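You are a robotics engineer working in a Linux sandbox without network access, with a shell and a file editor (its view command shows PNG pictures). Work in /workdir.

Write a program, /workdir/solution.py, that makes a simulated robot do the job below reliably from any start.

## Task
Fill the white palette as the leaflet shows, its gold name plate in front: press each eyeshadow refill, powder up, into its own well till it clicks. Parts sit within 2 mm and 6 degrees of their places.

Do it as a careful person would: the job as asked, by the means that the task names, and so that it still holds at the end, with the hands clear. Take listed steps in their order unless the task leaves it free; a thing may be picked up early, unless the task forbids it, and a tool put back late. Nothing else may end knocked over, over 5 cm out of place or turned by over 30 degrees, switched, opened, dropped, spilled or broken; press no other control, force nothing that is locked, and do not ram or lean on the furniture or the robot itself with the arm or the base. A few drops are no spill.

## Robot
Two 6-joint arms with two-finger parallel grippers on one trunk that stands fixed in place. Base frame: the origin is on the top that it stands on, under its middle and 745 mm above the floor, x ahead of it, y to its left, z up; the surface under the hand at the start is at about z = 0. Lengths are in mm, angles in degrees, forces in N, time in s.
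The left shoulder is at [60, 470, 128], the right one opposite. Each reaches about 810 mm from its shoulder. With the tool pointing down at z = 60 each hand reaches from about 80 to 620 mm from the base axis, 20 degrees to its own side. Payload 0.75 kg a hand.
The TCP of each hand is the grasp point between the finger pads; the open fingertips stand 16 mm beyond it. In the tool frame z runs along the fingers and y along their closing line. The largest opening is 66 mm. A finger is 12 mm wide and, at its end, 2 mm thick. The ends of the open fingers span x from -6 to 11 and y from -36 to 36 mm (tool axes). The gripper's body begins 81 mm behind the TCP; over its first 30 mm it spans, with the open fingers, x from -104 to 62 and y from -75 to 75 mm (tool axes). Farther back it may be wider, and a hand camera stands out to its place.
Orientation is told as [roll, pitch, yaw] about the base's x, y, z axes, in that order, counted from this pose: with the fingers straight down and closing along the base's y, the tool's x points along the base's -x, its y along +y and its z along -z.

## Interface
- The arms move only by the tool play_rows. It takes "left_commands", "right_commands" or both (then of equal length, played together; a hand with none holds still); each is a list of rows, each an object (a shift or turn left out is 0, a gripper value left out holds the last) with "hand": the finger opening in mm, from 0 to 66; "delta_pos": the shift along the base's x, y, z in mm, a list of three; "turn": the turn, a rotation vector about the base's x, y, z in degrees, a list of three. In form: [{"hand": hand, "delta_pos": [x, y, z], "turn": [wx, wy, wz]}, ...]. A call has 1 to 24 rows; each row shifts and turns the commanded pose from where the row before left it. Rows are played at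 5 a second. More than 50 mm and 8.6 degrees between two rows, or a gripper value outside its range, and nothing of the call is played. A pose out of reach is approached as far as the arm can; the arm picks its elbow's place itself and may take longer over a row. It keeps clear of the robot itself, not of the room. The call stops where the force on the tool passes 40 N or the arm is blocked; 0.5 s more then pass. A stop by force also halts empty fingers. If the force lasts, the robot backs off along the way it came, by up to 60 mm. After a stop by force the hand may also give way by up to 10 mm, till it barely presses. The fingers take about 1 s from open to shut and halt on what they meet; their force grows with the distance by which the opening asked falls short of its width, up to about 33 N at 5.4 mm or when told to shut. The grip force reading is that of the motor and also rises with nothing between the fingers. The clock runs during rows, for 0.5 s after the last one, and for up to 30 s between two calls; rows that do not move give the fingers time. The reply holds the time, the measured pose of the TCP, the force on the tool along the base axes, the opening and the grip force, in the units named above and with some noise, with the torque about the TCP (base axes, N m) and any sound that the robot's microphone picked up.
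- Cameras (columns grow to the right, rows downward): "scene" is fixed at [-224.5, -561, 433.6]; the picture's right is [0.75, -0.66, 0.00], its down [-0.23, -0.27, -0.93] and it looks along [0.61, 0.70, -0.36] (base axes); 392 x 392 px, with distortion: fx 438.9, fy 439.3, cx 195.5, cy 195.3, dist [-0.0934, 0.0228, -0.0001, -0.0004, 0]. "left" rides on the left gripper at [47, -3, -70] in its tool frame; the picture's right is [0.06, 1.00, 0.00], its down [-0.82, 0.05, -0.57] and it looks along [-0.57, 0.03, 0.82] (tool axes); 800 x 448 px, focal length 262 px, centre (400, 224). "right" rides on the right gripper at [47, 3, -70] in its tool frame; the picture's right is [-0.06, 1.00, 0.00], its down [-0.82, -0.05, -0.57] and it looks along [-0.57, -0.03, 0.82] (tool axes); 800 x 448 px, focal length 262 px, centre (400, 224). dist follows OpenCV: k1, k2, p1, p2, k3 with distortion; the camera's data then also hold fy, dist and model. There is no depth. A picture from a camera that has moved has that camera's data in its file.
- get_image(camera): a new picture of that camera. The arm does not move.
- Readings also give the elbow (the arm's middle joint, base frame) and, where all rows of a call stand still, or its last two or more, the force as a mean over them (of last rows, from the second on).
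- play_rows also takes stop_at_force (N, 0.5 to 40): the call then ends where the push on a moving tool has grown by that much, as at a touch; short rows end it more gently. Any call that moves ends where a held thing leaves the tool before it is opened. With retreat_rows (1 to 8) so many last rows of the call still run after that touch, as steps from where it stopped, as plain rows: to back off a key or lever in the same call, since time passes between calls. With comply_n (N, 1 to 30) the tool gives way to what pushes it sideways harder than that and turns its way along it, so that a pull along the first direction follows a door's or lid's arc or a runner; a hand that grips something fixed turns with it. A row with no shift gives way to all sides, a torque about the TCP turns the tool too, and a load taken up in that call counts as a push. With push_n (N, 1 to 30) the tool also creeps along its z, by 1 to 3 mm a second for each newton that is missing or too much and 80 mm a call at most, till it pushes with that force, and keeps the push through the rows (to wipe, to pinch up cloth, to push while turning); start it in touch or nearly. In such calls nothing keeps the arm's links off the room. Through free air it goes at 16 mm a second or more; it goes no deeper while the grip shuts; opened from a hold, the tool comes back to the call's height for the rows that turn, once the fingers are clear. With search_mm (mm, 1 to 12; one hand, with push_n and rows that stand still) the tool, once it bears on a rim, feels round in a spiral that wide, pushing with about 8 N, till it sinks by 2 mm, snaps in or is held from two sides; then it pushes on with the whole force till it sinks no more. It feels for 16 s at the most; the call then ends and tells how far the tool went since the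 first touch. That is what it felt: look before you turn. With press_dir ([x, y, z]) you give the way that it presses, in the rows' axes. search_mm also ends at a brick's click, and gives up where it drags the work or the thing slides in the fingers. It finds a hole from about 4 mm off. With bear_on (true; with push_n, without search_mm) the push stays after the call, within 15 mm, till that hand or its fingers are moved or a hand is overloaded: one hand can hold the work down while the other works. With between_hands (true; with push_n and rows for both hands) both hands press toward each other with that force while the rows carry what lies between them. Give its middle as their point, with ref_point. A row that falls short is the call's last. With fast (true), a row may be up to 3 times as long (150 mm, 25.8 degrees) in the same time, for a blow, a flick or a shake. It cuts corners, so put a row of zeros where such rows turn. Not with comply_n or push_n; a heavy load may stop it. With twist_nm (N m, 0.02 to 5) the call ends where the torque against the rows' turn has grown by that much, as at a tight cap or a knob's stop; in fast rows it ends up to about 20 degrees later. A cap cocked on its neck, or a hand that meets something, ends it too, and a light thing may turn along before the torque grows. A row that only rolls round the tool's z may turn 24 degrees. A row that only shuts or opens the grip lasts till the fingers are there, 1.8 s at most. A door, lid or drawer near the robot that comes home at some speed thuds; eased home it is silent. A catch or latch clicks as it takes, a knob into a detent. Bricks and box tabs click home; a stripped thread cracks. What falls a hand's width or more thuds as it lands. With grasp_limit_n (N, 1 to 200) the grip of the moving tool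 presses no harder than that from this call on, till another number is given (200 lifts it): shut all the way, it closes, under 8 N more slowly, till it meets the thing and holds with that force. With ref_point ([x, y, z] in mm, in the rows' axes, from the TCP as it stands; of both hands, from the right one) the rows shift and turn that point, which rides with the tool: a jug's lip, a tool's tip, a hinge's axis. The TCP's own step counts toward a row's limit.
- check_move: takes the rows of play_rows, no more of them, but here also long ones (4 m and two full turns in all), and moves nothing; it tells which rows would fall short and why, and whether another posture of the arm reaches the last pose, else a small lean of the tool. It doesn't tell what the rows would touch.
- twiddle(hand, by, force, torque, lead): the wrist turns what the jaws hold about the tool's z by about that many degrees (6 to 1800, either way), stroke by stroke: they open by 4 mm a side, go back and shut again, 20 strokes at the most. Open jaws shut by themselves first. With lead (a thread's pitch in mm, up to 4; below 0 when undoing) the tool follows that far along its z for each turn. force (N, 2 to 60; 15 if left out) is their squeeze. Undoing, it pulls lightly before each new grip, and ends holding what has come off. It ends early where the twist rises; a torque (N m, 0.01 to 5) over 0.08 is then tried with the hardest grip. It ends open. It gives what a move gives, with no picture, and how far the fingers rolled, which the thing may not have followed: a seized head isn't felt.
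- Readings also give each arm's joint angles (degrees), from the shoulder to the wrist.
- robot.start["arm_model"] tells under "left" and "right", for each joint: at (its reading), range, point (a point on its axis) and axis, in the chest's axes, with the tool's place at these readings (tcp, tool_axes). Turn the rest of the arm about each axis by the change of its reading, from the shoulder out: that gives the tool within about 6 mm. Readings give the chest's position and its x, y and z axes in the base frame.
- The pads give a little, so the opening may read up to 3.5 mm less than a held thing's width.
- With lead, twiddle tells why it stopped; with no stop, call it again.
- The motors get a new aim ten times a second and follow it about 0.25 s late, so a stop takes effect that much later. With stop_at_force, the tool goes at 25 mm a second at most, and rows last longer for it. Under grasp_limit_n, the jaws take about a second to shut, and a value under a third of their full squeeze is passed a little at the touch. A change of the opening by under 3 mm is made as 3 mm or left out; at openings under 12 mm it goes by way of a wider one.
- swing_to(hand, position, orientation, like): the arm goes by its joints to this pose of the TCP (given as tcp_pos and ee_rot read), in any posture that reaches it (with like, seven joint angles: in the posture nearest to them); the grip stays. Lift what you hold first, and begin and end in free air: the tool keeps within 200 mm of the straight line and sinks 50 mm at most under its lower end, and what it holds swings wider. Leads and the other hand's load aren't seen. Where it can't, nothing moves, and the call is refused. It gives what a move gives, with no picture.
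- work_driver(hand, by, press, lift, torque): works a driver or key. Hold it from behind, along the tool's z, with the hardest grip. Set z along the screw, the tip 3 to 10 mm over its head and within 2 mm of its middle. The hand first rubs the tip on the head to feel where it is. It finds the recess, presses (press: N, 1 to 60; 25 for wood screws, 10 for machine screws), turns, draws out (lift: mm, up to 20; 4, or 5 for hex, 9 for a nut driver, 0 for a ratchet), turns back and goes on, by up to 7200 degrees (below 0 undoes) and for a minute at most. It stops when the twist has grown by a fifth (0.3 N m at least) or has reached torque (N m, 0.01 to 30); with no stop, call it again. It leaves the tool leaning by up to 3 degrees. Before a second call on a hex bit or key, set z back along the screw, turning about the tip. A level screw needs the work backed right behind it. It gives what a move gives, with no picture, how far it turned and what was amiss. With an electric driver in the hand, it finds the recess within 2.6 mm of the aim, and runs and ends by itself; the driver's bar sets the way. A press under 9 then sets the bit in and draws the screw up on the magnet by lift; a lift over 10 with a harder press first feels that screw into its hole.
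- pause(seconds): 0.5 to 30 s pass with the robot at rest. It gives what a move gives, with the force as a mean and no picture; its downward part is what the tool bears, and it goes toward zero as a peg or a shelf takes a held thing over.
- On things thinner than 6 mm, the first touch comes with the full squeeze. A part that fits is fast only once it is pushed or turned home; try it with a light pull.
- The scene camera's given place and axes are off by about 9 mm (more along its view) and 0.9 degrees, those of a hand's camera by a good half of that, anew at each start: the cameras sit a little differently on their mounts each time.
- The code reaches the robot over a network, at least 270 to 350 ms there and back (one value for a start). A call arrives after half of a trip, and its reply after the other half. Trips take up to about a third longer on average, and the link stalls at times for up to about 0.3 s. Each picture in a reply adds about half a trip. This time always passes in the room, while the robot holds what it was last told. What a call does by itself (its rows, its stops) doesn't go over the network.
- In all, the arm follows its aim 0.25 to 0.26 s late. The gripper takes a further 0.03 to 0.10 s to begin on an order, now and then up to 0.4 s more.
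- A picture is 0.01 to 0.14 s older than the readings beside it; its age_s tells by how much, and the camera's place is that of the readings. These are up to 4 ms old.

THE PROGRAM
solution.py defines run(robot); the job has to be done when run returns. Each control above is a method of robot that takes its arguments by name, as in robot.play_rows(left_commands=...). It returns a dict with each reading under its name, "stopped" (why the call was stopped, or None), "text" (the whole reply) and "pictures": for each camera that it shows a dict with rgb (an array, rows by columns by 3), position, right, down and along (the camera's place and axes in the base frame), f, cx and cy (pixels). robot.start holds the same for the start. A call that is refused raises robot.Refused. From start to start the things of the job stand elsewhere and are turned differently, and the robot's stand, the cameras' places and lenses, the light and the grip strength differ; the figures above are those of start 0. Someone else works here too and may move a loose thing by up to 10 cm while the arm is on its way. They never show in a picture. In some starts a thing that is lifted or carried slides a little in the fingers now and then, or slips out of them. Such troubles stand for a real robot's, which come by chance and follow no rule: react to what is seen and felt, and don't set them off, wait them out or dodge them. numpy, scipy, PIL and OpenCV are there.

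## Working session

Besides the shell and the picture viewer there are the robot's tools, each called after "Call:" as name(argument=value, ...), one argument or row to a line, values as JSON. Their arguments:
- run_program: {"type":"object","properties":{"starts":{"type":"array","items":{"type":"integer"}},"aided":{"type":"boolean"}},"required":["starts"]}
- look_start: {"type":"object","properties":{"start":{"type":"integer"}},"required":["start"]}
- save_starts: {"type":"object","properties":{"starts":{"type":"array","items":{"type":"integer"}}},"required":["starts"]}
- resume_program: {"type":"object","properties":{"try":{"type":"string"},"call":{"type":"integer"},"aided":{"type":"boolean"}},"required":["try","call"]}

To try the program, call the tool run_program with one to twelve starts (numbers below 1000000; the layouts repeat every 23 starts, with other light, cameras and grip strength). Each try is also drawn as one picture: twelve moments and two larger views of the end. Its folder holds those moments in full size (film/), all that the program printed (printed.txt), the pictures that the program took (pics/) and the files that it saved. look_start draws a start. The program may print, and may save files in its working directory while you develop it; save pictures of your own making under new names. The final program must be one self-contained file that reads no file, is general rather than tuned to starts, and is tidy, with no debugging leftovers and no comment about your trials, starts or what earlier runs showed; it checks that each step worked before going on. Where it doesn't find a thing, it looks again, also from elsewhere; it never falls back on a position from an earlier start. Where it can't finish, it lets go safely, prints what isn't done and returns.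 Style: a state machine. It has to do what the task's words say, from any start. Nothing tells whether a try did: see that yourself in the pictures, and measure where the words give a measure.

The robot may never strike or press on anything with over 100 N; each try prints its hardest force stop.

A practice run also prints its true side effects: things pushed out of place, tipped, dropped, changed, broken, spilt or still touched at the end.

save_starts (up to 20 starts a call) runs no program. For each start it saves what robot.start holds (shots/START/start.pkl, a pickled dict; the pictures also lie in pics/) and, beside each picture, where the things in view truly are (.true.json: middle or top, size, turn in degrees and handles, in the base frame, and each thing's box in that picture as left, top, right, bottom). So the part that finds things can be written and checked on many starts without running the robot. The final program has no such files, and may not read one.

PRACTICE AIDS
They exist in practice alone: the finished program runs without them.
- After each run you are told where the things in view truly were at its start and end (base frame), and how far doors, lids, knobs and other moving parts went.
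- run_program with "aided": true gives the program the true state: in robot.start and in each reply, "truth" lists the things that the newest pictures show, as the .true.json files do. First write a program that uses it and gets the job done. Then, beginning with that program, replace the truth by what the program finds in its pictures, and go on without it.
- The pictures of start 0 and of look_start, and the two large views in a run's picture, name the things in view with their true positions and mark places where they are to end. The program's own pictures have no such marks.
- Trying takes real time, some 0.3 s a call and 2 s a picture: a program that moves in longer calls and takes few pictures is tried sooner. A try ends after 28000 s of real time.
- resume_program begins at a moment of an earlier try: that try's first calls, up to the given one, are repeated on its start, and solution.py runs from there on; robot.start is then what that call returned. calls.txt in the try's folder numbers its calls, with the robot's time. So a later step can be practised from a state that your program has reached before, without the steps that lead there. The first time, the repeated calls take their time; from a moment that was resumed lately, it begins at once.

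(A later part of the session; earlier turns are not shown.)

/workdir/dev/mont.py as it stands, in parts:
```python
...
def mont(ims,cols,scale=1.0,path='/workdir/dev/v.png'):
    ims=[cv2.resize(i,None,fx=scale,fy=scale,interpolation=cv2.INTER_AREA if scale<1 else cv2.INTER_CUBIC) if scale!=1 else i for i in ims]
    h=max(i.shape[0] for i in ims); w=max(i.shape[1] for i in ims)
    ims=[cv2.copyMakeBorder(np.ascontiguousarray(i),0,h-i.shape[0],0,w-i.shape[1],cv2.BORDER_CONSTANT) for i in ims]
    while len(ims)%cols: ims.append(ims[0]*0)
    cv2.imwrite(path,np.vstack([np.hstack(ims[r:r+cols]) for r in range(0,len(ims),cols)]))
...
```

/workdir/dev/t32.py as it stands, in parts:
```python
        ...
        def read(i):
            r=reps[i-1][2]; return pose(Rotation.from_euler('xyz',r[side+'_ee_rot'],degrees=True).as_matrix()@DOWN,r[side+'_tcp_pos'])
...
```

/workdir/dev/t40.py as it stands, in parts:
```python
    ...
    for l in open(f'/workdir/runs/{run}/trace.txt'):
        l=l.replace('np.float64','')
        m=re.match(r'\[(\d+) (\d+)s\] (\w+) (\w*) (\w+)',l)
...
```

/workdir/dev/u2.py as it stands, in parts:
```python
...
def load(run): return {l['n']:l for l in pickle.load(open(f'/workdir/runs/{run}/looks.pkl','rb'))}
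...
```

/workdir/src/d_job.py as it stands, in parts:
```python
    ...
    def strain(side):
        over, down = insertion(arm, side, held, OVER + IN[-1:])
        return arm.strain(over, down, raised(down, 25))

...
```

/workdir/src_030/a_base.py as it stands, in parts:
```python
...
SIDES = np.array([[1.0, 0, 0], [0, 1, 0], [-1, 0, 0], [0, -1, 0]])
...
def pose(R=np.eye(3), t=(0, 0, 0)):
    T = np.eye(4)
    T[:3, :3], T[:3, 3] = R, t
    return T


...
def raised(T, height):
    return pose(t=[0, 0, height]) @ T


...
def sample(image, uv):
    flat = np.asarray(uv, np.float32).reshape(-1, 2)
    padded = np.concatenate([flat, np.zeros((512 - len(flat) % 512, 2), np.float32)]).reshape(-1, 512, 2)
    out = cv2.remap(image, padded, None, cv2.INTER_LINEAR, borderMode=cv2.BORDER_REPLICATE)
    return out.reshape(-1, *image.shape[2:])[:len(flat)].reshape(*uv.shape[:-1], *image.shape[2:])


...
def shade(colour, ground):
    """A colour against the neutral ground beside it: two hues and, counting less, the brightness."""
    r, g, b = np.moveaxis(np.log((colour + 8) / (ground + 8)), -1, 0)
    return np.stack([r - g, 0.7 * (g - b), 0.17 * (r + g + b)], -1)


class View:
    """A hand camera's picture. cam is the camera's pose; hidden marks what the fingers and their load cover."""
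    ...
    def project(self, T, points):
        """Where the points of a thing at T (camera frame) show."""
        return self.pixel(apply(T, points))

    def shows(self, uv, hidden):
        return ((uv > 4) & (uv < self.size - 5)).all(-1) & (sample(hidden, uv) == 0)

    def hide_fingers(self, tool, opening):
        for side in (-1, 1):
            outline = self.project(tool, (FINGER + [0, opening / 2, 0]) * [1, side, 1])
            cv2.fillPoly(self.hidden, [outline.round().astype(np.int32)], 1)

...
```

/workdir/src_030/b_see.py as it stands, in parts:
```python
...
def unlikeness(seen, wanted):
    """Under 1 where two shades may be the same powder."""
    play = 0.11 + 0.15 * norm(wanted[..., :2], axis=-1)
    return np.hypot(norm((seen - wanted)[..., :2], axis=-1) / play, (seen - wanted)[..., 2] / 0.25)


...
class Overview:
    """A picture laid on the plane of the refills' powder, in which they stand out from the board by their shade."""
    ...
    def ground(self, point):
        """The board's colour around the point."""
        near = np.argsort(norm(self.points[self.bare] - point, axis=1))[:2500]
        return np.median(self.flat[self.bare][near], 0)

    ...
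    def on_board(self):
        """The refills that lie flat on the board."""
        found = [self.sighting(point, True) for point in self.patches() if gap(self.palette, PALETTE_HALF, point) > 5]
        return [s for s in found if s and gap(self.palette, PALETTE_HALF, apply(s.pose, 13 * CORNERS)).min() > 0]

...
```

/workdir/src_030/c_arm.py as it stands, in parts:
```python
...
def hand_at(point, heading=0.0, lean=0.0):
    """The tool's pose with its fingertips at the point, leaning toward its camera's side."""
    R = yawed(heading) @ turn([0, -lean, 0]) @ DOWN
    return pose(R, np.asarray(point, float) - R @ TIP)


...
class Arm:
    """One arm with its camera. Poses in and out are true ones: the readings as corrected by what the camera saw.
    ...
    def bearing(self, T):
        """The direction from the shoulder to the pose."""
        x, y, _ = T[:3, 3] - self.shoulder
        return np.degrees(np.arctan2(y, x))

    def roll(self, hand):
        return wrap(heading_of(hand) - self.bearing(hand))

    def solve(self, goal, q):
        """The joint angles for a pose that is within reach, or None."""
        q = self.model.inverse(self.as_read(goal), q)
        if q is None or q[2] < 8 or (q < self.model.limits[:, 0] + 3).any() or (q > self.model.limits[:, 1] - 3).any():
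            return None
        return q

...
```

```bash
cd /workdir; for r in 596 599 600 603 612; do echo == $r; sed 's/np.float64//g; s/array//g' runs/032_start$r/trace.txt | grep -E "TROUBLE|lies .* False" | cut -c1-150 | uniq | awk '{k=$0; if(k!=p)print; p=k}' | head -24; done
```

```text
== 596
   TROUBLE injected drop near [ 344.8 -148.1   62. ]
   TROUBLE the held thing left the tool
     lies gold False ([328.0, -182.0, 24.0], -177.0, 90)
   TROUBLE injected drop travel [ 285.1 -123.1   70.8]
   TROUBLE the held thing left the tool
     lies brown False ([290.0, -129.0, 37.0], 1.0, 23)
   TROUBLE injected drop near [265.2 -27.1  55. ]
   TROUBLE the held thing left the tool
     lies teal False ([266.0, -17.0, 32.0], -87.0, 0)
     lies cream False None
== 599
   TROUBLE the refill is not where it was
   TROUBLE injected drop near [327.1 116.4  59.2]
   TROUBLE the held thing left the tool
     lies cream False ([320.0, 122.0, 32.0], -49.0, 0)
   TROUBLE the left arm stopped: stopped in row 18 (left hand): the held thing left the tool; the commanded pose is now the measured one
     lies black False ([251.0, 88.0, 32.0], 159.0, 0)
   TROUBLE injected drop travel [287.2   4.9  65.8]
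   TROUBLE the held thing left the tool
     lies brown False ([252.0, 51.0, 31.0], -172.0, 162)
   TROUBLE the fingers missed the refill
     lies brown False ([252.0, 51.0, 31.0], -174.0, 163)
   TROUBLE injected drop near [242.1 111.9  64.2]
   TROUBLE the held thing left the tool
     lies teal False ([222.0, 166.0, 16.0], -8.0, 180)
     lies gold False None
== 600
   TROUBLE injected drop travel [328.3  44.2  67. ]
   TROUBLE the held thing left the tool
   TROUBLE injected drop near [ 265.3 -123.3   54.9]
   TROUBLE the held thing left the tool
     lies black False ([257.0, -141.0, 32.0], -103.0, 0)
   TROUBLE injected drop near [256.  -14.8  65. ]
   TROUBLE the held thing left the tool
     lies teal False ([248.0, 1.0, 40.0], -145.0, 90)
     lies cream False None
== 603
   TROUBLE injected drop travel [ 324.1 -111.2   70.5]
   TROUBLE the held thing left the tool
     lies gold False ([332.0, -152.0, 16.0], 16.0, 180)
   TROUBLE injected drop near [344.5 -47.1  65.2]
   TROUBLE the held thing left the tool
     lies pink False ([340.0, -54.0, 32.0], -98.0, 0)
   TROUBLE injected drop near [261.8  24.8  66.5]
   TROUBLE the held thing left the tool
     lies teal False ([264.0, 49.0, 23.0], 4.0, 41)
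== 612
   TROUBLE injected drop near [344.   71.1  61.4]
   TROUBLE the held thing left the tool
     lies pink False ([345.0, 76.0, 32.0], 17.0, 0)
   TROUBLE injected drop travel [283.  -51.5  68.2]
   TROUBLE the held thing left the tool
   TROUBLE the left arm stopped: stopped in row 22 (left hand): the held thing left the tool; the commanded pose is now the measured one
     lies teal False ([238.0, 180.0, 16.0], -180.0, 180)
     lies gold False None
```

```bash
cd /workdir; ls runs/032_start612 runs/032_start612/pics | head -100 | tr '\n' ' '; cat dev/mont.py; grep -n "SURVEY\|survey" runs/032_start612/trace.txt; grep -n "survey" runs/032_start596/trace.txt runs/032_start600/trace.txt runs/032_start599/trace.txt runs/032_start603/trace.txt; cat dev/replay.py
```

```text
runs/032_start612: calls.txt film film.png pics printed.txt replies.pkl solution.py start.pkl trace.txt  runs/032_start612/pics: 000_left.json 000_left.png 000_right.json 000_right.png 000_scene.json 000_scene.png 004_left.json 004_left.png 008_right.json 008_right.png 012_left.json 012_left.png 015_left.json 015_left.png 018_left.json 018_left.png 025_left.json 025_left.png 029_left.json 029_left.png 032_left.json 032_left.png 037_left.json 037_left.png 042_left.json 042_left.png 049_left.json 049_left.png 051_left.json 051_left.png 056_left.json 056_left.png 060_left.json 060_left.png 068_left.json 068_left.png 070_left.json 070_left.png 073_left.json 073_left.png 077_left.json 077_left.png 081_left.json 081_left.png 089_left.json 089_left.png 091_left.json 091_left.png 096_left.json 096_left.png 100_left.json 100_left.png 102_left.json 102_left.png 105_left.json 105_left.png 110_left.json 110_left.png 117_right.json 117_right.png 120_right.json 120_right.png 124_right.json 124_right.png 128_right.json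 128_right.png 136_left.json 136_left.png 138_left.json 138_left.png 143_left.json 143_left.png 146_left.json 146_left.png 149_left.json 149_left.png 152_left.json 152_left.png 156_left.json 156_left.png 163_right.json 163_right.png 166_right.json 166_right.png 170_right.json 170_right.png 178_right.json 178_right.png import cv2,numpy as np,sys,glob
def mont(ims,cols,scale=1.0,path='/workdir/dev/v.png'):
    ims=[cv2.resize(i,None,fx=scale,fy=scale,interpolation=cv2.INTER_AREA if scale<1 else cv2.INTER_CUBIC) if scale!=1 else i for i in ims]
    h=max(i.shape[0] for i in ims); w=max(i.shape[1] for i in ims)
    ims=[cv2.copyMakeBorder(np.ascontiguousarray(i),0,h-i.shape[0],0,w-i.shape[1],cv2.BORDER_CONSTANT) for i in ims]
    while len(ims)%cols: ims.append(ims[0]*0)
    cv2.imwrite(path,np.vstack([np.hstack(ims[r:r+cols]) for r in range(0,len(ims),cols)]))
if __name__=='__main__':
    d=sys.argv[1]; cols=int(sys.argv[2]); sc=float(sys.argv[3])
    fs=sorted(glob.glob(d+'/pics/*.png'))
    fs=[f for f in fs if not f.split('/')[-1].startswith('000')]
    idx=[int(a) for a in sys.argv[4:]] or range(len(fs))
    ims=[]
    for i in idx:
        im=cv2.imread(fs[i])
        if 'scene' not in fs[i]: im=im[::-1,::-1].copy()
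        cv2.putText(im,f'{i} '+fs[i].split('/')[-1],(5,20),0,0.7,(0,255,255),2)
        ims.append(im)
    mont(ims,cols,sc)
6:[0 0s] survey  left
45:[50 116s] survey pink left
118:[144 324s] survey purple right
226:[276 603s] survey teal left
273:[322 734s] survey teal left
runs/032_start596/trace.txt:6:[0 0s] survey  left
runs/032_start596/trace.txt:26:[24 65s] survey gold right
runs/032_start596/trace.txt:38:[30 87s] survey gold right
runs/032_start596/trace.txt:85:[75 260s] survey gold left
runs/032_start596/trace.txt:256:[294 816s] survey brown right
runs/032_start596/trace.txt:303:[354 950s] survey teal left
runs/032_start600/trace.txt:6:[0 0s] survey  left
runs/032_start600/trace.txt:116:[137 300s] survey orange left
runs/032_start600/trace.txt:151:[179 387s] survey black right
runs/032_start600/trace.txt:217:[258 549s] survey teal left
runs/032_start600/trace.txt:264:[304 690s] survey teal left
runs/032_start599/trace.txt:6:[0 0s] survey  left
runs/032_start599/trace.txt:63:[73 170s] survey cream right
runs/032_start599/trace.txt:89:[107 246s] survey cream left
runs/032_start599/trace.txt:190:[229 510s] survey black left
runs/032_start599/trace.txt:234:[283 621s] survey brown right
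runs/032_start599/trace.txt:281:[327 748s] survey brown left
runs/032_start599/trace.txt:324:[369 873s] survey brown right
runs/032_start599/trace.txt:363:[402 972s] survey brown left
runs/032_start599/trace.txt:423:[463 1144s] survey teal left
runs/032_start599/trace.txt:470:[509 1285s] survey teal left
runs/032_start603/trace.txt:6:[0 0s] survey  left
runs/032_start603/trace.txt:23:[22 63s] survey gold right
runs/032_start603/trace.txt:70:[66 223s] survey gold left
runs/032_start603/trace.txt:123:[128 435s] survey pink right
runs/032_start603/trace.txt:284:[325 842s] survey teal left
"""replay.py RUN: replays the run's own solution.py on its recorded replies and saves the state at each look -> RUN/looks.pkl"""
import sys,pickle,os,cv2,glob,copy,tempfile
d=os.path.abspath(sys.argv[1]); os.chdir(tempfile.mkdtemp())
src=open(d+'/solution.py').read().split('# ================= practice only')[0]
exec(compile(src,'sol','exec'))
reps=pickle.load(open(d+'/replies.pkl','rb'))
FILES=sorted(glob.glob(d+'/pics/*.png'),key=lambda f:int(os.path.basename(f).split('_')[0]))[3:]
class R:
    start=pickle.load(open(d+'/start.pkl','rb')); n=0; truth={}
    class Refused(Exception): pass
    def play_rows(s,**k):
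        rows=list(k.values())[0]
        if any(norm(r.get('delta_pos',0))>50 or norm(r.get('turn',0))>8.6 for r in rows):
            print([(round(norm(r['delta_pos'])),round(norm(r['turn']),1)) for r in rows]); raise s.Refused('x')
        n,kk,rep=reps[s.n]; s.n+=1; assert n=='play_rows'; return rep
    def get_image(s,camera):
        n,kk,rep=reps[s.n]; s.n+=1; assert n=='get_image'
        s.file=FILES.pop(0)
        rep=copy.deepcopy(rep); rep['pictures'][camera]['rgb']=cv2.imread(s.file)[...,::-1]; s.truth.update({t['name']:t for t in rep.get('truth',[])}); return rep
r=R(); J=Job(r); looks=[]; old=Job.look
def look(self):
    v=old(self)
    looks.append(dict(n=r.n,state=sys._getframe(1).f_code.co_name,file=r.file,f=v.f,centre=v.centre,cam=v.cam,tool=self.arm.tool,opening=self.arm.opening,palette=self.palette,filled=set(self.filled),held=self.held,k=self.k,truth=dict(r.truth),now=self.arm.now,shades=None if self.leaflet is None else self.shades(),lean=self.pick and self.pick.lean))
    return v
Job.look=look
moves=[]; om=Arm.move
def move(self,*goals,**k):
    try: path=self.path(goals,k.get('step',22.))
    except Trouble: path=None
    om(self,*goals,**k); moves.append(dict(n=r.n,side=self.side,path=path,q=self.q,k=k,err=-difference(goals[-1],self.now),who=sys._getframe(1).f_code.co_name,held=J.held is not None))
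Arm.move=move
full=open(d+'/solution.py').read()
if '\ndef inject(' in full:
    note=lambda *a:None
    exec(full[full.index('\ndef inject('):]); inject(J,r)
try: J.run()
finally: pickle.dump(moves,open(d+'/moves.pkl','wb')); pickle.dump(looks,open(d+'/looks.pkl','wb'))
```

```bash
cd /workdir/dev; for r in 596 599 600 603 612; do python3 replay.py ../runs/032_start$r > /dev/null 2>&1 & [ $r = 599 -o $r = 603 ] && wait; done; wait; ls -la ../runs/032_start*/looks.pkl
```

```text
Still running in the background as job /tmp/bash_jobs.1000/53967d0526e8 (pid 10725).
```

```bash
cd /workdir/dev; cat > t60.py <<'E'
import pickle,cv2,sys,numpy as np
from mont import mont
ims=[]
for r,n0 in ((612,276),(596,24),(600,258),(599,283),(599,463),(603,22)):
    L=pickle.load(open(f'../runs/032_start{r}/looks.pkl','rb'))
    l=[l for l in L if l['n']>n0][0]
    im=cv2.imread(l['file'])[::-1,::-1].copy()
    cv2.putText(im,f"{r} {l['n']}",(5,20),0,0.7,(0,255,255),2)
    ims.append(im)
mont(ims,2,1)
E
python3 t60.py
```

```text
(no output)
```

View /workdir/dev/v.png

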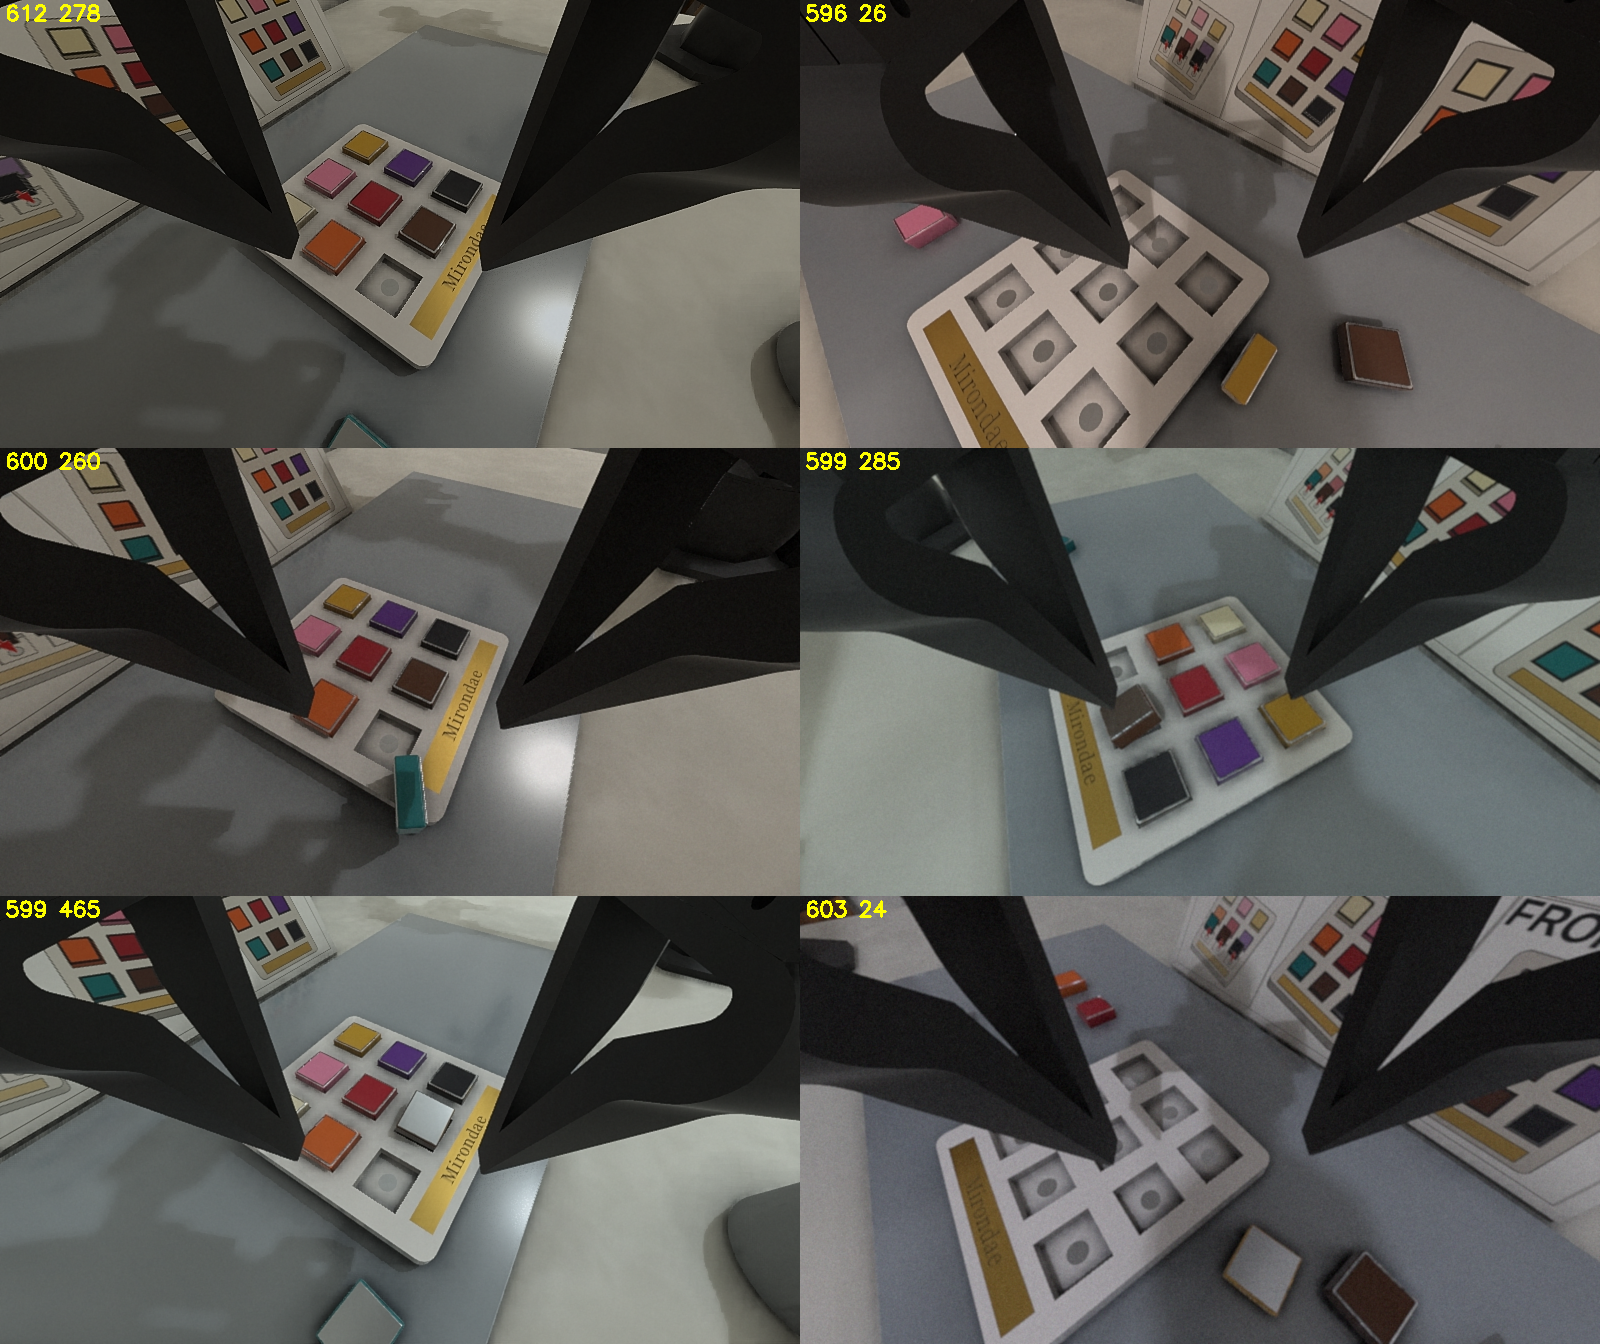

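```bash
cd /workdir/dev; cat > t61.py <<'E'
import pickle,numpy as np
for r,n0,name in ((612,276,'teal'),(596,24,'gold'),(600,258,'teal'),(599,283,'brown')):
    L=pickle.load(open(f'../runs/032_start{r}/looks.pkl','rb'))
    l=[l for l in L if l['n']>n0][0]
    print(l['truth'][name+' eyeshadow refill'])
for k,v in l['truth'].items():
    if 'refill' not in k or 'palette' in k: print(v)
s=pickle.load(open('../runs/032_start612/start.pkl','rb'))
print(s['arm_model']['left'])
E
python3 t61.py; cat ../runs/032_start612/printed.txt | tail -5
```

```text
{'name': 'teal eyeshadow refill', 'centre': [238.0, 180.0, 16.0], 'size': [30.0, 30.0, 13.0], 'yaw': -180.0, 'tilt': 180, 'foot_top_z': [9.0, 22.0]}
{'name': 'gold eyeshadow refill', 'centre': [328.0, -182.0, 24.0], 'size': [30.0, 30.0, 13.0], 'yaw': -177.0, 'tilt': 90, 'foot_top_z': [9.0, 39.0]}
{'name': 'teal eyeshadow refill', 'centre': [248.0, 1.0, 40.0], 'size': [30.0, 30.0, 13.0], 'yaw': -145.0, 'tilt': 90, 'foot_top_z': [25.0, 55.0]}
{'name': 'brown eyeshadow refill', 'centre': [252.0, 51.0, 31.0], 'size': [30.0, 30.0, 13.0], 'yaw': -172.0, 'tilt': 162, 'foot_top_z': [18.0, 44.0]}
{'name': 'white refill palette', 'centre': [290.0, 52.0, 17.0], 'size': [150.0, 166.0, 16.0], 'yaw': -90.0, 'tilt': 0, 'foot_top_z': [9.0, 25.0]}
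{'name': 'grey work board', 'centre': [325.0, 60.0, 5.0], 'size': [760.0, 320.0, 9.0], 'yaw': -90.0, 'tilt': 0, 'foot_top_z': [0.0, 9.0]}
{'name': 'palette leaflet', 'centre': [597.0, 60.0, 133.0], 'size': [420.0, 193.0, 265.0], 'yaw': -90.0, 'tilt': 0, 'foot_top_z': [0.0, 265.0]}
{'name': 'green stem holder', 'centre': [150.0, 60.0, -318.0], 'size': [194.0, 89.0, 68.0], 'yaw': -90.0, 'tilt': 0, 'foot_top_z': [-352.0, -284.0]}
{'name': 'brown work board', 'centre': [250.0, 60.0, -345.0], 'size': [760.0, 320.0, 31.0], 'yaw': -90.0, 'tilt': 0, 'foot_top_z': [-361.0, -330.0]}
{'name': 'caddy leaflet', 'centre': [350.0, 594.0, -232.0], 'size': [420.0, 193.0, 265.0], 'yaw': 0.0, 'tilt': 0, 'foot_top_z': [-365.0, -100.0]}
{'at': [49.72, 5.25, 0.0, 75.29, 0.02, 100.19, 49.64], 'range': [[-175.0, 175.0], [-104.0, 70.0], [0.0, 0.0], [2.0, 178.0], [-175.0, 175.0], [-105.0, 126.0], [-175.0, 175.0]], 'point': [[60.0, 470.0, -48.0], [60.0, 470.0, 0.0], [60.0, 470.0, 0.0], [116.1, 403.8, 293.3], [243.6, 253.3, 326.2], [307.4, 178.1, 342.6], [306.5, 179.1, 237.9]], 'axis': [[0.0, 0.0, -1.0], [0.7629, 0.6465, 0.0], [0.0, 0.0, 0.0], [0.7629, 0.6465, 0.0], [-0.6378, 0.7525, -0.1643], [0.7629, 0.6465, -0.0004], [0.0085, -0.0095, 0.9999]], 'slides': [False, False, False, False, False, False, False], 'tcp': [305.8, 180.0, 142.9], 'tool_axes': [[-1.0, 0.0006, 0.0077], [0.0007, 1.0, 0.0095], [-0.0077, 0.0095, -0.9999]]}
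line_up: the held thing left the tool
carry: the held thing left the tool
carry: the left arm stopped: stopped in row 22 (left hand): the held thing left the tool; the commanded pose is now the measured one
Not done: well 9, its refill was not found lying powder up.
calls 373 t 890 cpu 132
```

```bash
cd /workdir/dev; ls ../runs/032_start612/film; python3 -c "
import cv2,glob
from mont import mont
fs=sorted(glob.glob('../runs/032_start612/film/*.png'))
mont([cv2.imread(fs[k]) for k in (2,5)],2,1.3)"
```

```text
00_0s.png
01_41s.png
02_79s.png
03_106s.png
04_157s.png
05_200s.png
06_289s.png
07_359s.png
08_501s.png
09_627s.png
10_817s.png
11_890s.png
```

View /workdir/dev/v.png

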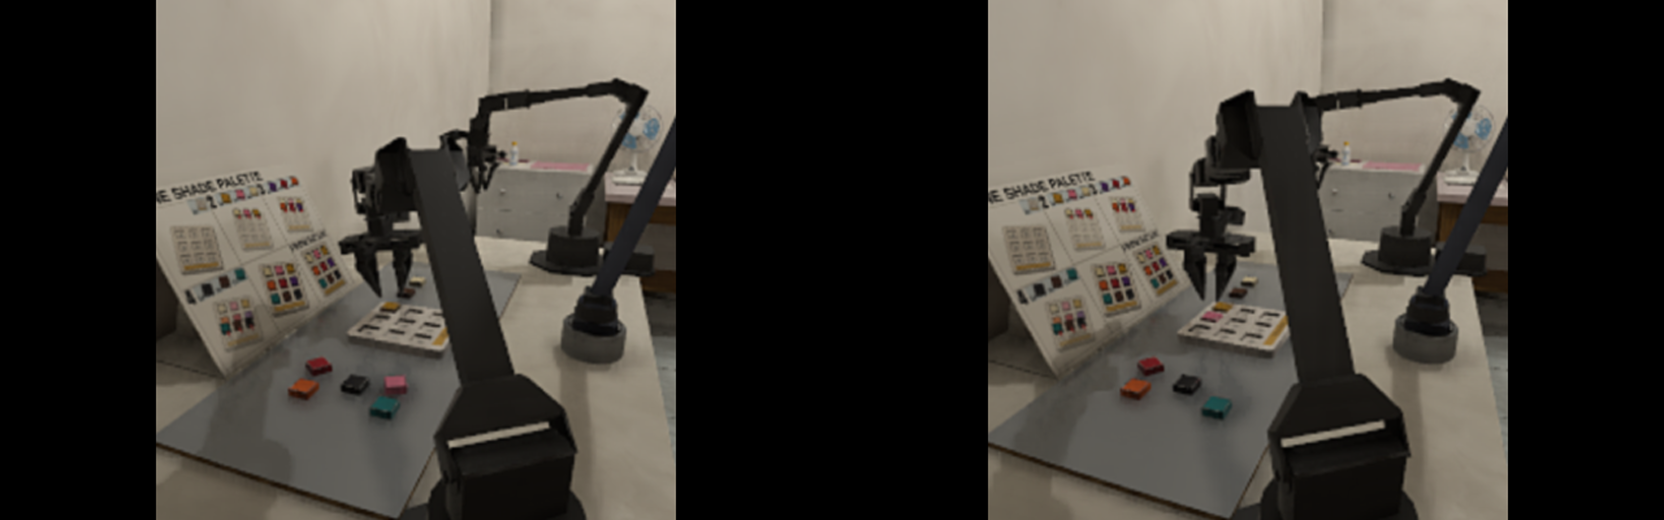

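```bash
cd /workdir/dev; cat > t62.py <<'E'
import pickle,cv2,sys,numpy as np
from mont import mont
ims=[]
for r,n0,n1,name in ((612,276,999,'teal'),(596,24,120,'gold'),(600,258,999,'teal'),(599,283,440,'brown'),(603,22,104,'gold')):
    L=pickle.load(open(f'../runs/032_start{r}/looks.pkl','rb')); row=[]
    for l in [l for l in L if n0<l['n']<n1]:
        c=np.array(l['truth'][name+' eyeshadow refill']['centre'])
        Q=np.linalg.inv(l['cam'])@np.r_[c,1]; uv=Q[:2]/Q[2]*l['f']+l['centre']
        if Q[2]>0 and 20<uv[0]<780 and 20<uv[1]<430:
            im=cv2.getRectSubPix(cv2.imread(l['file']),(90,90),tuple(map(float,uv)))[::-1,::-1]
            row.append(im)
    row=(row+[row[0]*0]*9)[:9]; ims+=row
mont(ims,9,2)
E
python3 t62.py
```

```text
(no output)
```

View /workdir/dev/v.png

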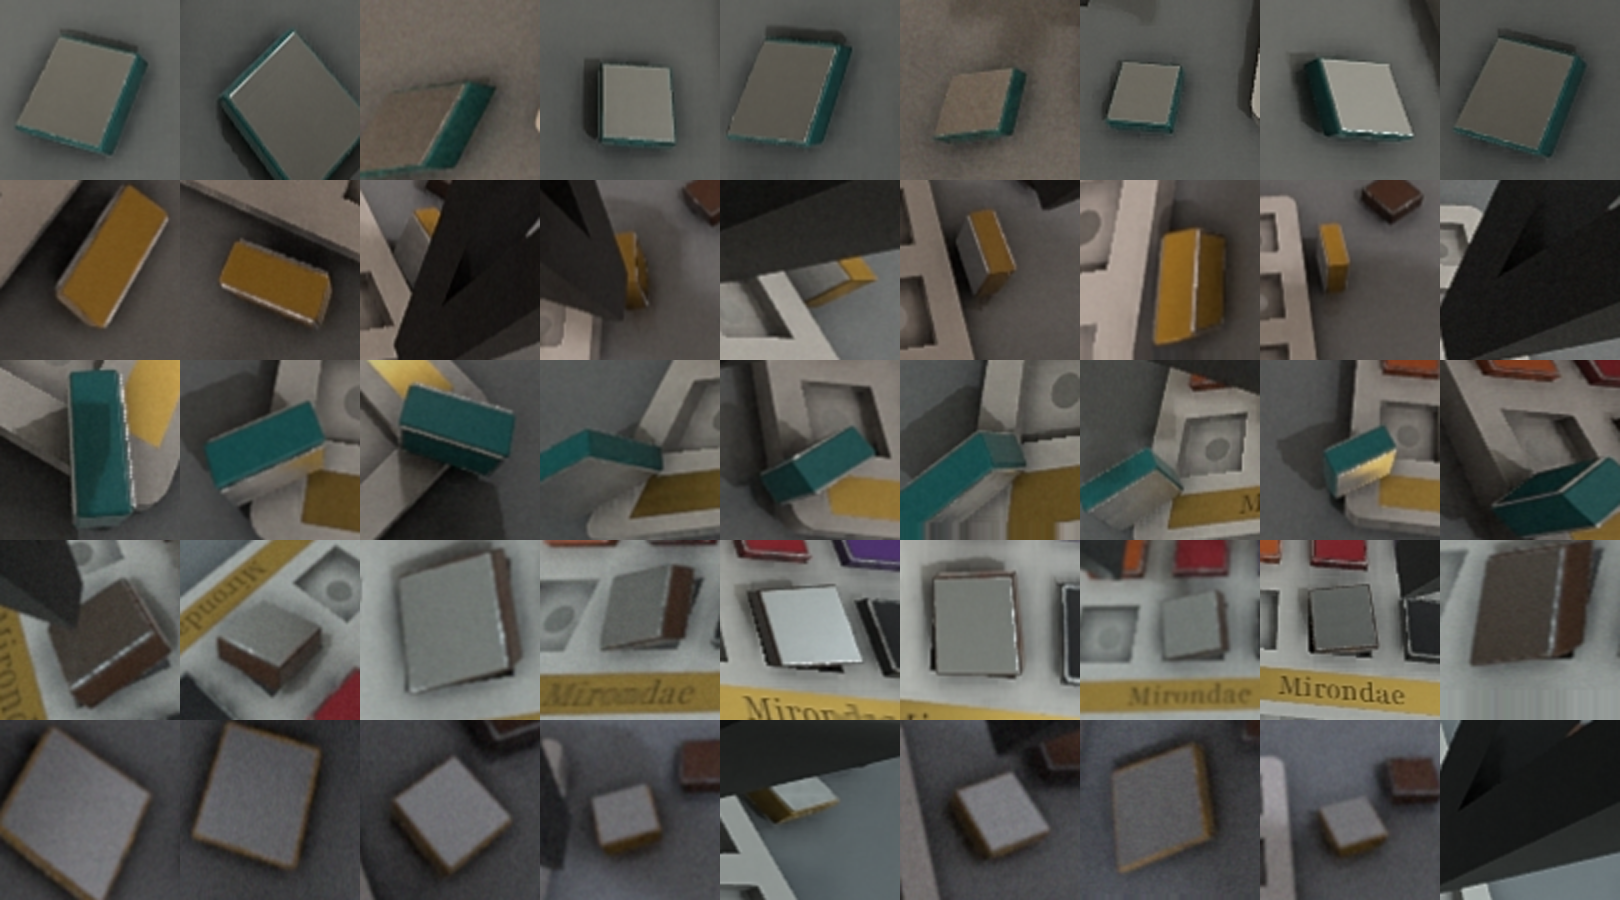

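```bash
cd /workdir/dev; cat > t63.py <<'E'
import pickle,time
src=''.join(open(f'../src/{f}.py').read() for f in 'a_base b_see c_arm d_job'.split()); exec(src)
class R: start=pickle.load(open('../runs/032_start612/start.pkl','rb'))
a=Arm(R,'left',[])
for p in ([230,180,16],[330,180,16],[250,50,32],[340,0,32],[230,-60,16],[230,300,16]):
    print(p, 'bearing',round(a.bearing(pose(t=p))))
    for lean in (45,0,-33):
        s=''
        for d in range(-150,151,30):
            h=hand_at(p,a.bearing(pose(t=p))+d,lean); t=time.time(); c=a.strain(h,raised(h,45)); t=time.time()-t
            s+=f'{c:6.1f}'
        print('  ',lean,s,round(t*1000),'ms')
E
python3 t63.py
```

```text
[230, 180, 16] bearing -60
   45    inf   1.8   1.6   1.5   1.5   0.0   1.5   1.4   1.6   1.8   inf 0 ms
   0    inf   1.2   0.7   0.3   0.1   0.0   0.1   0.3   0.7   1.2   inf 0 ms
   -33    inf   0.4   0.2   0.1   0.0   0.0   0.0   0.1   0.2   0.4   inf 0 ms
[330, 180, 16] bearing -47
   45    inf   1.7   1.4   1.3   1.3   0.0   1.3   1.3   1.4   1.7   inf 0 ms
   0    inf   1.2   0.7   0.3   0.1   0.0   0.1   0.3   0.7   1.2   inf 0 ms
   -33    inf   0.5   0.3   0.1   0.0   0.0   0.0   0.1   0.3   0.5   inf 0 ms
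[250, 50, 32] bearing -66
   45    inf   1.5   1.3   1.1   1.0   0.0   1.0   1.1   1.3   1.5   inf 0 ms
   0    inf   1.2   0.7   0.3   0.1   0.0   0.1   0.3   0.7   1.2   inf 0 ms
   -33    inf   0.6   0.4   0.2   0.4   inf   0.4   0.2   0.4   0.6   inf 0 ms
[340, 0, 32] bearing -59
   45    inf   inf   1.0   0.9   0.7   0.0   0.7   0.9   1.0   inf   inf 0 ms
   0    inf   1.2   0.7   0.3   0.1   0.0   0.1   0.3   0.7   1.2   inf 0 ms
   -33    inf   0.7   0.5   inf   inf   inf   inf   inf   0.5   0.7   inf 0 ms
[230, -60, 16] bearing -72
   45    inf   inf   1.3   0.9   0.7   0.0   0.7   0.9   1.3   inf   inf 0 ms
   0    inf   1.2   0.7   0.4   0.2   0.2   0.2   0.4   0.7   1.2   inf 0 ms
   -33    inf   0.7   0.7   inf   inf   inf   inf   inf   0.7   0.7   inf 0 ms
[230, 300, 16] bearing -45
   45    inf   2.0   1.8   1.7   1.6   0.0   1.6   1.7   1.8   2.0   inf 0 ms
   0    inf   1.2   0.7   0.3   0.1   0.0   0.1   0.3   0.7   1.2   inf 0 ms
   -33    inf   0.4   0.2   0.1   0.0   0.0   0.0   0.1   0.2   0.4   inf 0 ms
```

```bash
cd /workdir/dev; cat >> t63.py <<'E'
for p in ([230,180,16],[250,50,32],[230,-60,16]):
    print(p)
    for lean in (45,33,0,-33):
      for d in (0,30,60,90,120):
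        h=hand_at(p,a.bearing(pose(t=p))+d,lean)
        q=a.solve(h,[-a.sign*a.bearing(h),30,50,0,100,a.sign*a.roll(h)])
        print('   ',lean,d,None if q is None else q.round())
E
python3 t63.py | tail -63
```

```text
[230, 180, 16]
    45 0 [ 60.  -4. 154.  -0. -15.  -0.]
    45 30 [ 80.   1. 148. -92.  33. 133.]
    45 60 [ 86.  11. 133. -61.  53. 132.]
    45 90 [ 84.  21. 116. -43.  72. 138.]
    45 120 [ 77.  29. 100. -29.  88. 148.]
    33 0 [ 60.  -5. 146.   0.   6.  -0.]
    33 30 [ 73.  -1. 142. -58.  26.  94.]
    33 60 [ 79.   7. 131. -47.  47. 114.]
    33 90 [ 78.  15. 118. -35.  64. 129.]
    33 120 [ 74.  22. 105. -24.  78. 145.]
    0 0 [ 60.   8. 119.   0.  52.  -0.]
    0 30 [ 59.   8. 120.   0.  52.  30.]
    0 60 [ 59.   8. 120.   0.  52.  59.]
    0 90 [ 59.   8. 120.   0.  52.  89.]
    0 120 [ 59.   8. 121.   0.  52. 119.]
    -33 0 [60. 31. 92.  0. 91. -0.]
    -33 30 [52. 29. 95. 12. 87. 18.]
    -33 60 [ 45.  23. 105.  23.  78.  35.]
    -33 90 [ 40.  16. 118.  35.  64.  50.]
    -33 120 [ 39.   7. 131.  48.  47.  64.]
[250, 50, 32]
    45 0 [ 66.  10. 128.  -0.  -4.   0.]
    45 30 [ 78.  14. 122. -77.  30. 108.]
    45 60 [ 84.  24. 106. -57.  56. 114.]
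    45 90 [ 84.  36.  84. -43.  81. 123.]
    45 120 [ 79.  49.  59. -32. 104. 135.]
    33 0 [ 66.  12. 119.   0.  16.  -0.]
    33 30 [ 75.  15. 114. -42.  31.  71.]
    33 60 [ 79.  22. 102. -41.  53.  98.]
    33 90 [ 80.  32.  85. -33.  74. 116.]
    33 120 [ 77.  42.  67. -24.  94. 134.]
    0 0 [66. 27. 87.  0. 66. -0.]
    0 30 [65. 27. 87.  0. 66. 30.]
    0 60 [65. 27. 87.  0. 66. 60.]
    0 90 [65. 27. 88.  0. 66. 90.]
    0 120 [ 65.  26.  88.   0.  66. 120.]
    -33 0 [ 66.  57.  40.   0. 117.  -0.]
    -33 30 [ 60.  52.  48.  14. 110.  25.]
    -33 60 [54. 43. 66. 24. 94. 45.]
    -33 90 [51. 32. 85. 33. 75. 63.]
    -33 120 [ 51.  22. 103.  41.  53.  81.]
[230, -60, 16]
    45 0 [ 72.  26. 106.   0.   3.  -0.]
    45 30 [ 82.  30.  99. -65.  30.  93.]
    45 60 [ 87.  40.  80. -52.  59. 103.]
    45 90 [ 87.  57.  46. -43.  91. 110.]
    45 120 None
    33 0 [72. 28. 96.  0. 23. -0.]
    33 30 [ 79.  31.  91. -34.  36.  61.]
    33 60 [ 83.  39.  75. -37.  60.  89.]
    33 90 [ 84.  53.  49. -32.  86. 106.]
    33 120 None
    0 0 [72. 49. 51.  0. 80. -0.]
    0 30 [72. 48. 51.  0. 80. 30.]
    0 60 [72. 48. 52.  0. 80. 60.]
    0 90 [72. 48. 53.  0. 80. 90.]
    0 120 [ 72.  47.  54.   0.  79. 120.]
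    -33 0 None
    -33 30 None
    -33 60 None
    -33 90 [60. 53. 49. 32. 86. 73.]
    -33 120 [60. 39. 76. 37. 59. 90.]
```

```bash
cd /workdir/dev; cat > t64.py <<'E'
import pickle,glob
src=''.join(open(f'../src/{f}.py').read() for f in 'a_base b_see c_arm d_job'.split()); exec(src)
NAMES='gold pink cream purple red orange black brown teal'.split()
def view_of(l):
    v=View(dict(rgb=cv2.imread(l['file'])[...,::-1],f=l['f'],cx=l['centre'][0]+.5,cy=l['centre'][1]+.5,right=l['cam'][:3,0],down=l['cam'][:3,1],along=l['cam'][:3,2],position=l['cam'][:3,3]))
    v.hide_fingers(l['tool'],l['opening']); return v
if __name__=='__main__':
  W={k:[] for k in range(9)}
  for f in sorted(glob.glob('../runs/032*/looks.pkl')):
    for l in pickle.load(open(f,'rb')):
        if l['state'] not in('locate',) or l['shades'] is None: continue
        v=view_of(l); o=Overview(v,l['palette'])
        for s in o.on_board():
            k=int(unlikeness(s.shade,l['shades']).argmin()); T=inv(v.cam)@s.pose; eye=inv(T)[:3,3]
            for d,e in zip(SIDES,np.roll(SIDES,-1,0)):
                if eye@d>70:
                    P=15*d+e*np.arange(-9,10,3)[:,None]+[0,0,-6]
                    uv=v.project(T,P)
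                    if v.shows(uv,v.hidden).all(): W[k].append(np.r_[shade(np.median(sample(v.image,uv),0),o.ground(s.pose[:3,3])),l['shades'][k]])
  np.set_printoptions(precision=2,suppress=True,linewidth=200)
  for k,w in W.items():
    w=np.array(w); print(NAMES[k],len(w),'powder',np.median(w[:,3:],0),'wall 10/50/90',*np.percentile(w[:,:3],[10,50,90],axis=0))
E
time python3 t64.py
```

```text
Traceback (most recent call last):
  File "/workdir/dev/t64.py", line 22, in <module>
    w=np.array(w); print(NAMES[k],len(w),'powder',np.median(w[:,3:],0),'wall 10/50/90',*np.percentile(w[:,:3],[10,50,90],axis=0))
                                                            ~^^^^^^
IndexError: too many indices for array: array is 1-dimensional, but 2 were indexed

real	1m14.825s
user	1m12.596s
sys	0m2.515s
```

```bash
cd /workdir/dev; sed -i "s/not in('locate',)/not in('locate','survey') or l['state']=='survey' and l['n']>60/; s/eye@d>70/eye@d>55/; s/    w=np.array(w); print/    w=np.array(w); len(w) and print/" t64.py; time python3 t64.py
```

```text
Traceback (most recent call last):
ValueError: not enough values to unpack (expected 2, got 0)

During handling of the above exception, another exception occurred:

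Traceback (most recent call last):
  File "/workdir/dev/t64.py", line 12, in <module>
    v=view_of(l); o=Overview(v,l['palette'])
                    ~~~~~~~~^^^^^^^^^^^^^^^^
  File "<string>", line 533, in __init__
  File "<string>", line 89, in gap
numpy.linalg.LinAlgError: 0-dimensional array given. Array must be at least two-dimensional

real	0m0.434s
user	0m0.572s
sys	0m0.055s
```

```bash
cd /workdir/dev; sed -i "s/or l\['shades'\] is None/or l['shades'] is None or l['palette'] is None/" t64.py; time python3 t64.py
```

```text
gold 7 powder [ 0.29  0.64 -0.07] wall 10/50/90 [ 0.14  0.2  -0.44] [ 0.19  0.23 -0.19] [ 0.25  0.39 -0.04]
pink 26 powder [ 0.56 -0.1   0.09] wall 10/50/90 [ 0.34 -0.11 -0.18] [ 0.41 -0.07 -0.06] [ 0.51 -0.05 -0.01]
cream 22 powder [0.07 0.15 0.2 ] wall 10/50/90 [ 0.07  0.09 -0.23] [ 0.08  0.11 -0.13] [ 0.09  0.13 -0.04]
purple 38 powder [ 0.43 -0.48 -0.19] wall 10/50/90 [ 0.11 -0.39 -0.63] [ 0.22 -0.25 -0.33] [ 0.37 -0.13 -0.23]
red 42 powder [ 1.05 -0.05 -0.27] wall 10/50/90 [ 0.52 -0.09 -0.57] [ 0.81 -0.04 -0.47] [ 1.04 -0.01 -0.26]
orange 31 powder [ 0.76  0.42 -0.14] wall 10/50/90 [ 0.43  0.15 -0.43] [ 0.57  0.31 -0.37] [ 0.68  0.4  -0.16]
black 31 powder [-0.01 -0.02 -0.46] wall 10/50/90 [-0.03 -0.02 -0.63] [ 0.   -0.01 -0.54] [ 0.03  0.01 -0.38]
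brown 43 powder [ 0.33  0.11 -0.34] wall 10/50/90 [ 0.14  0.03 -0.61] [ 0.23  0.07 -0.55] [ 0.32  0.13 -0.4 ]
teal 43 powder [-0.81  0.01 -0.21] wall 10/50/90 [-0.77 -0.01 -0.54] [-0.45 -0.   -0.37] [-0.27  0.01 -0.21]
real	2m32.991s
user	2m29.159s
sys	0m4.147s
```

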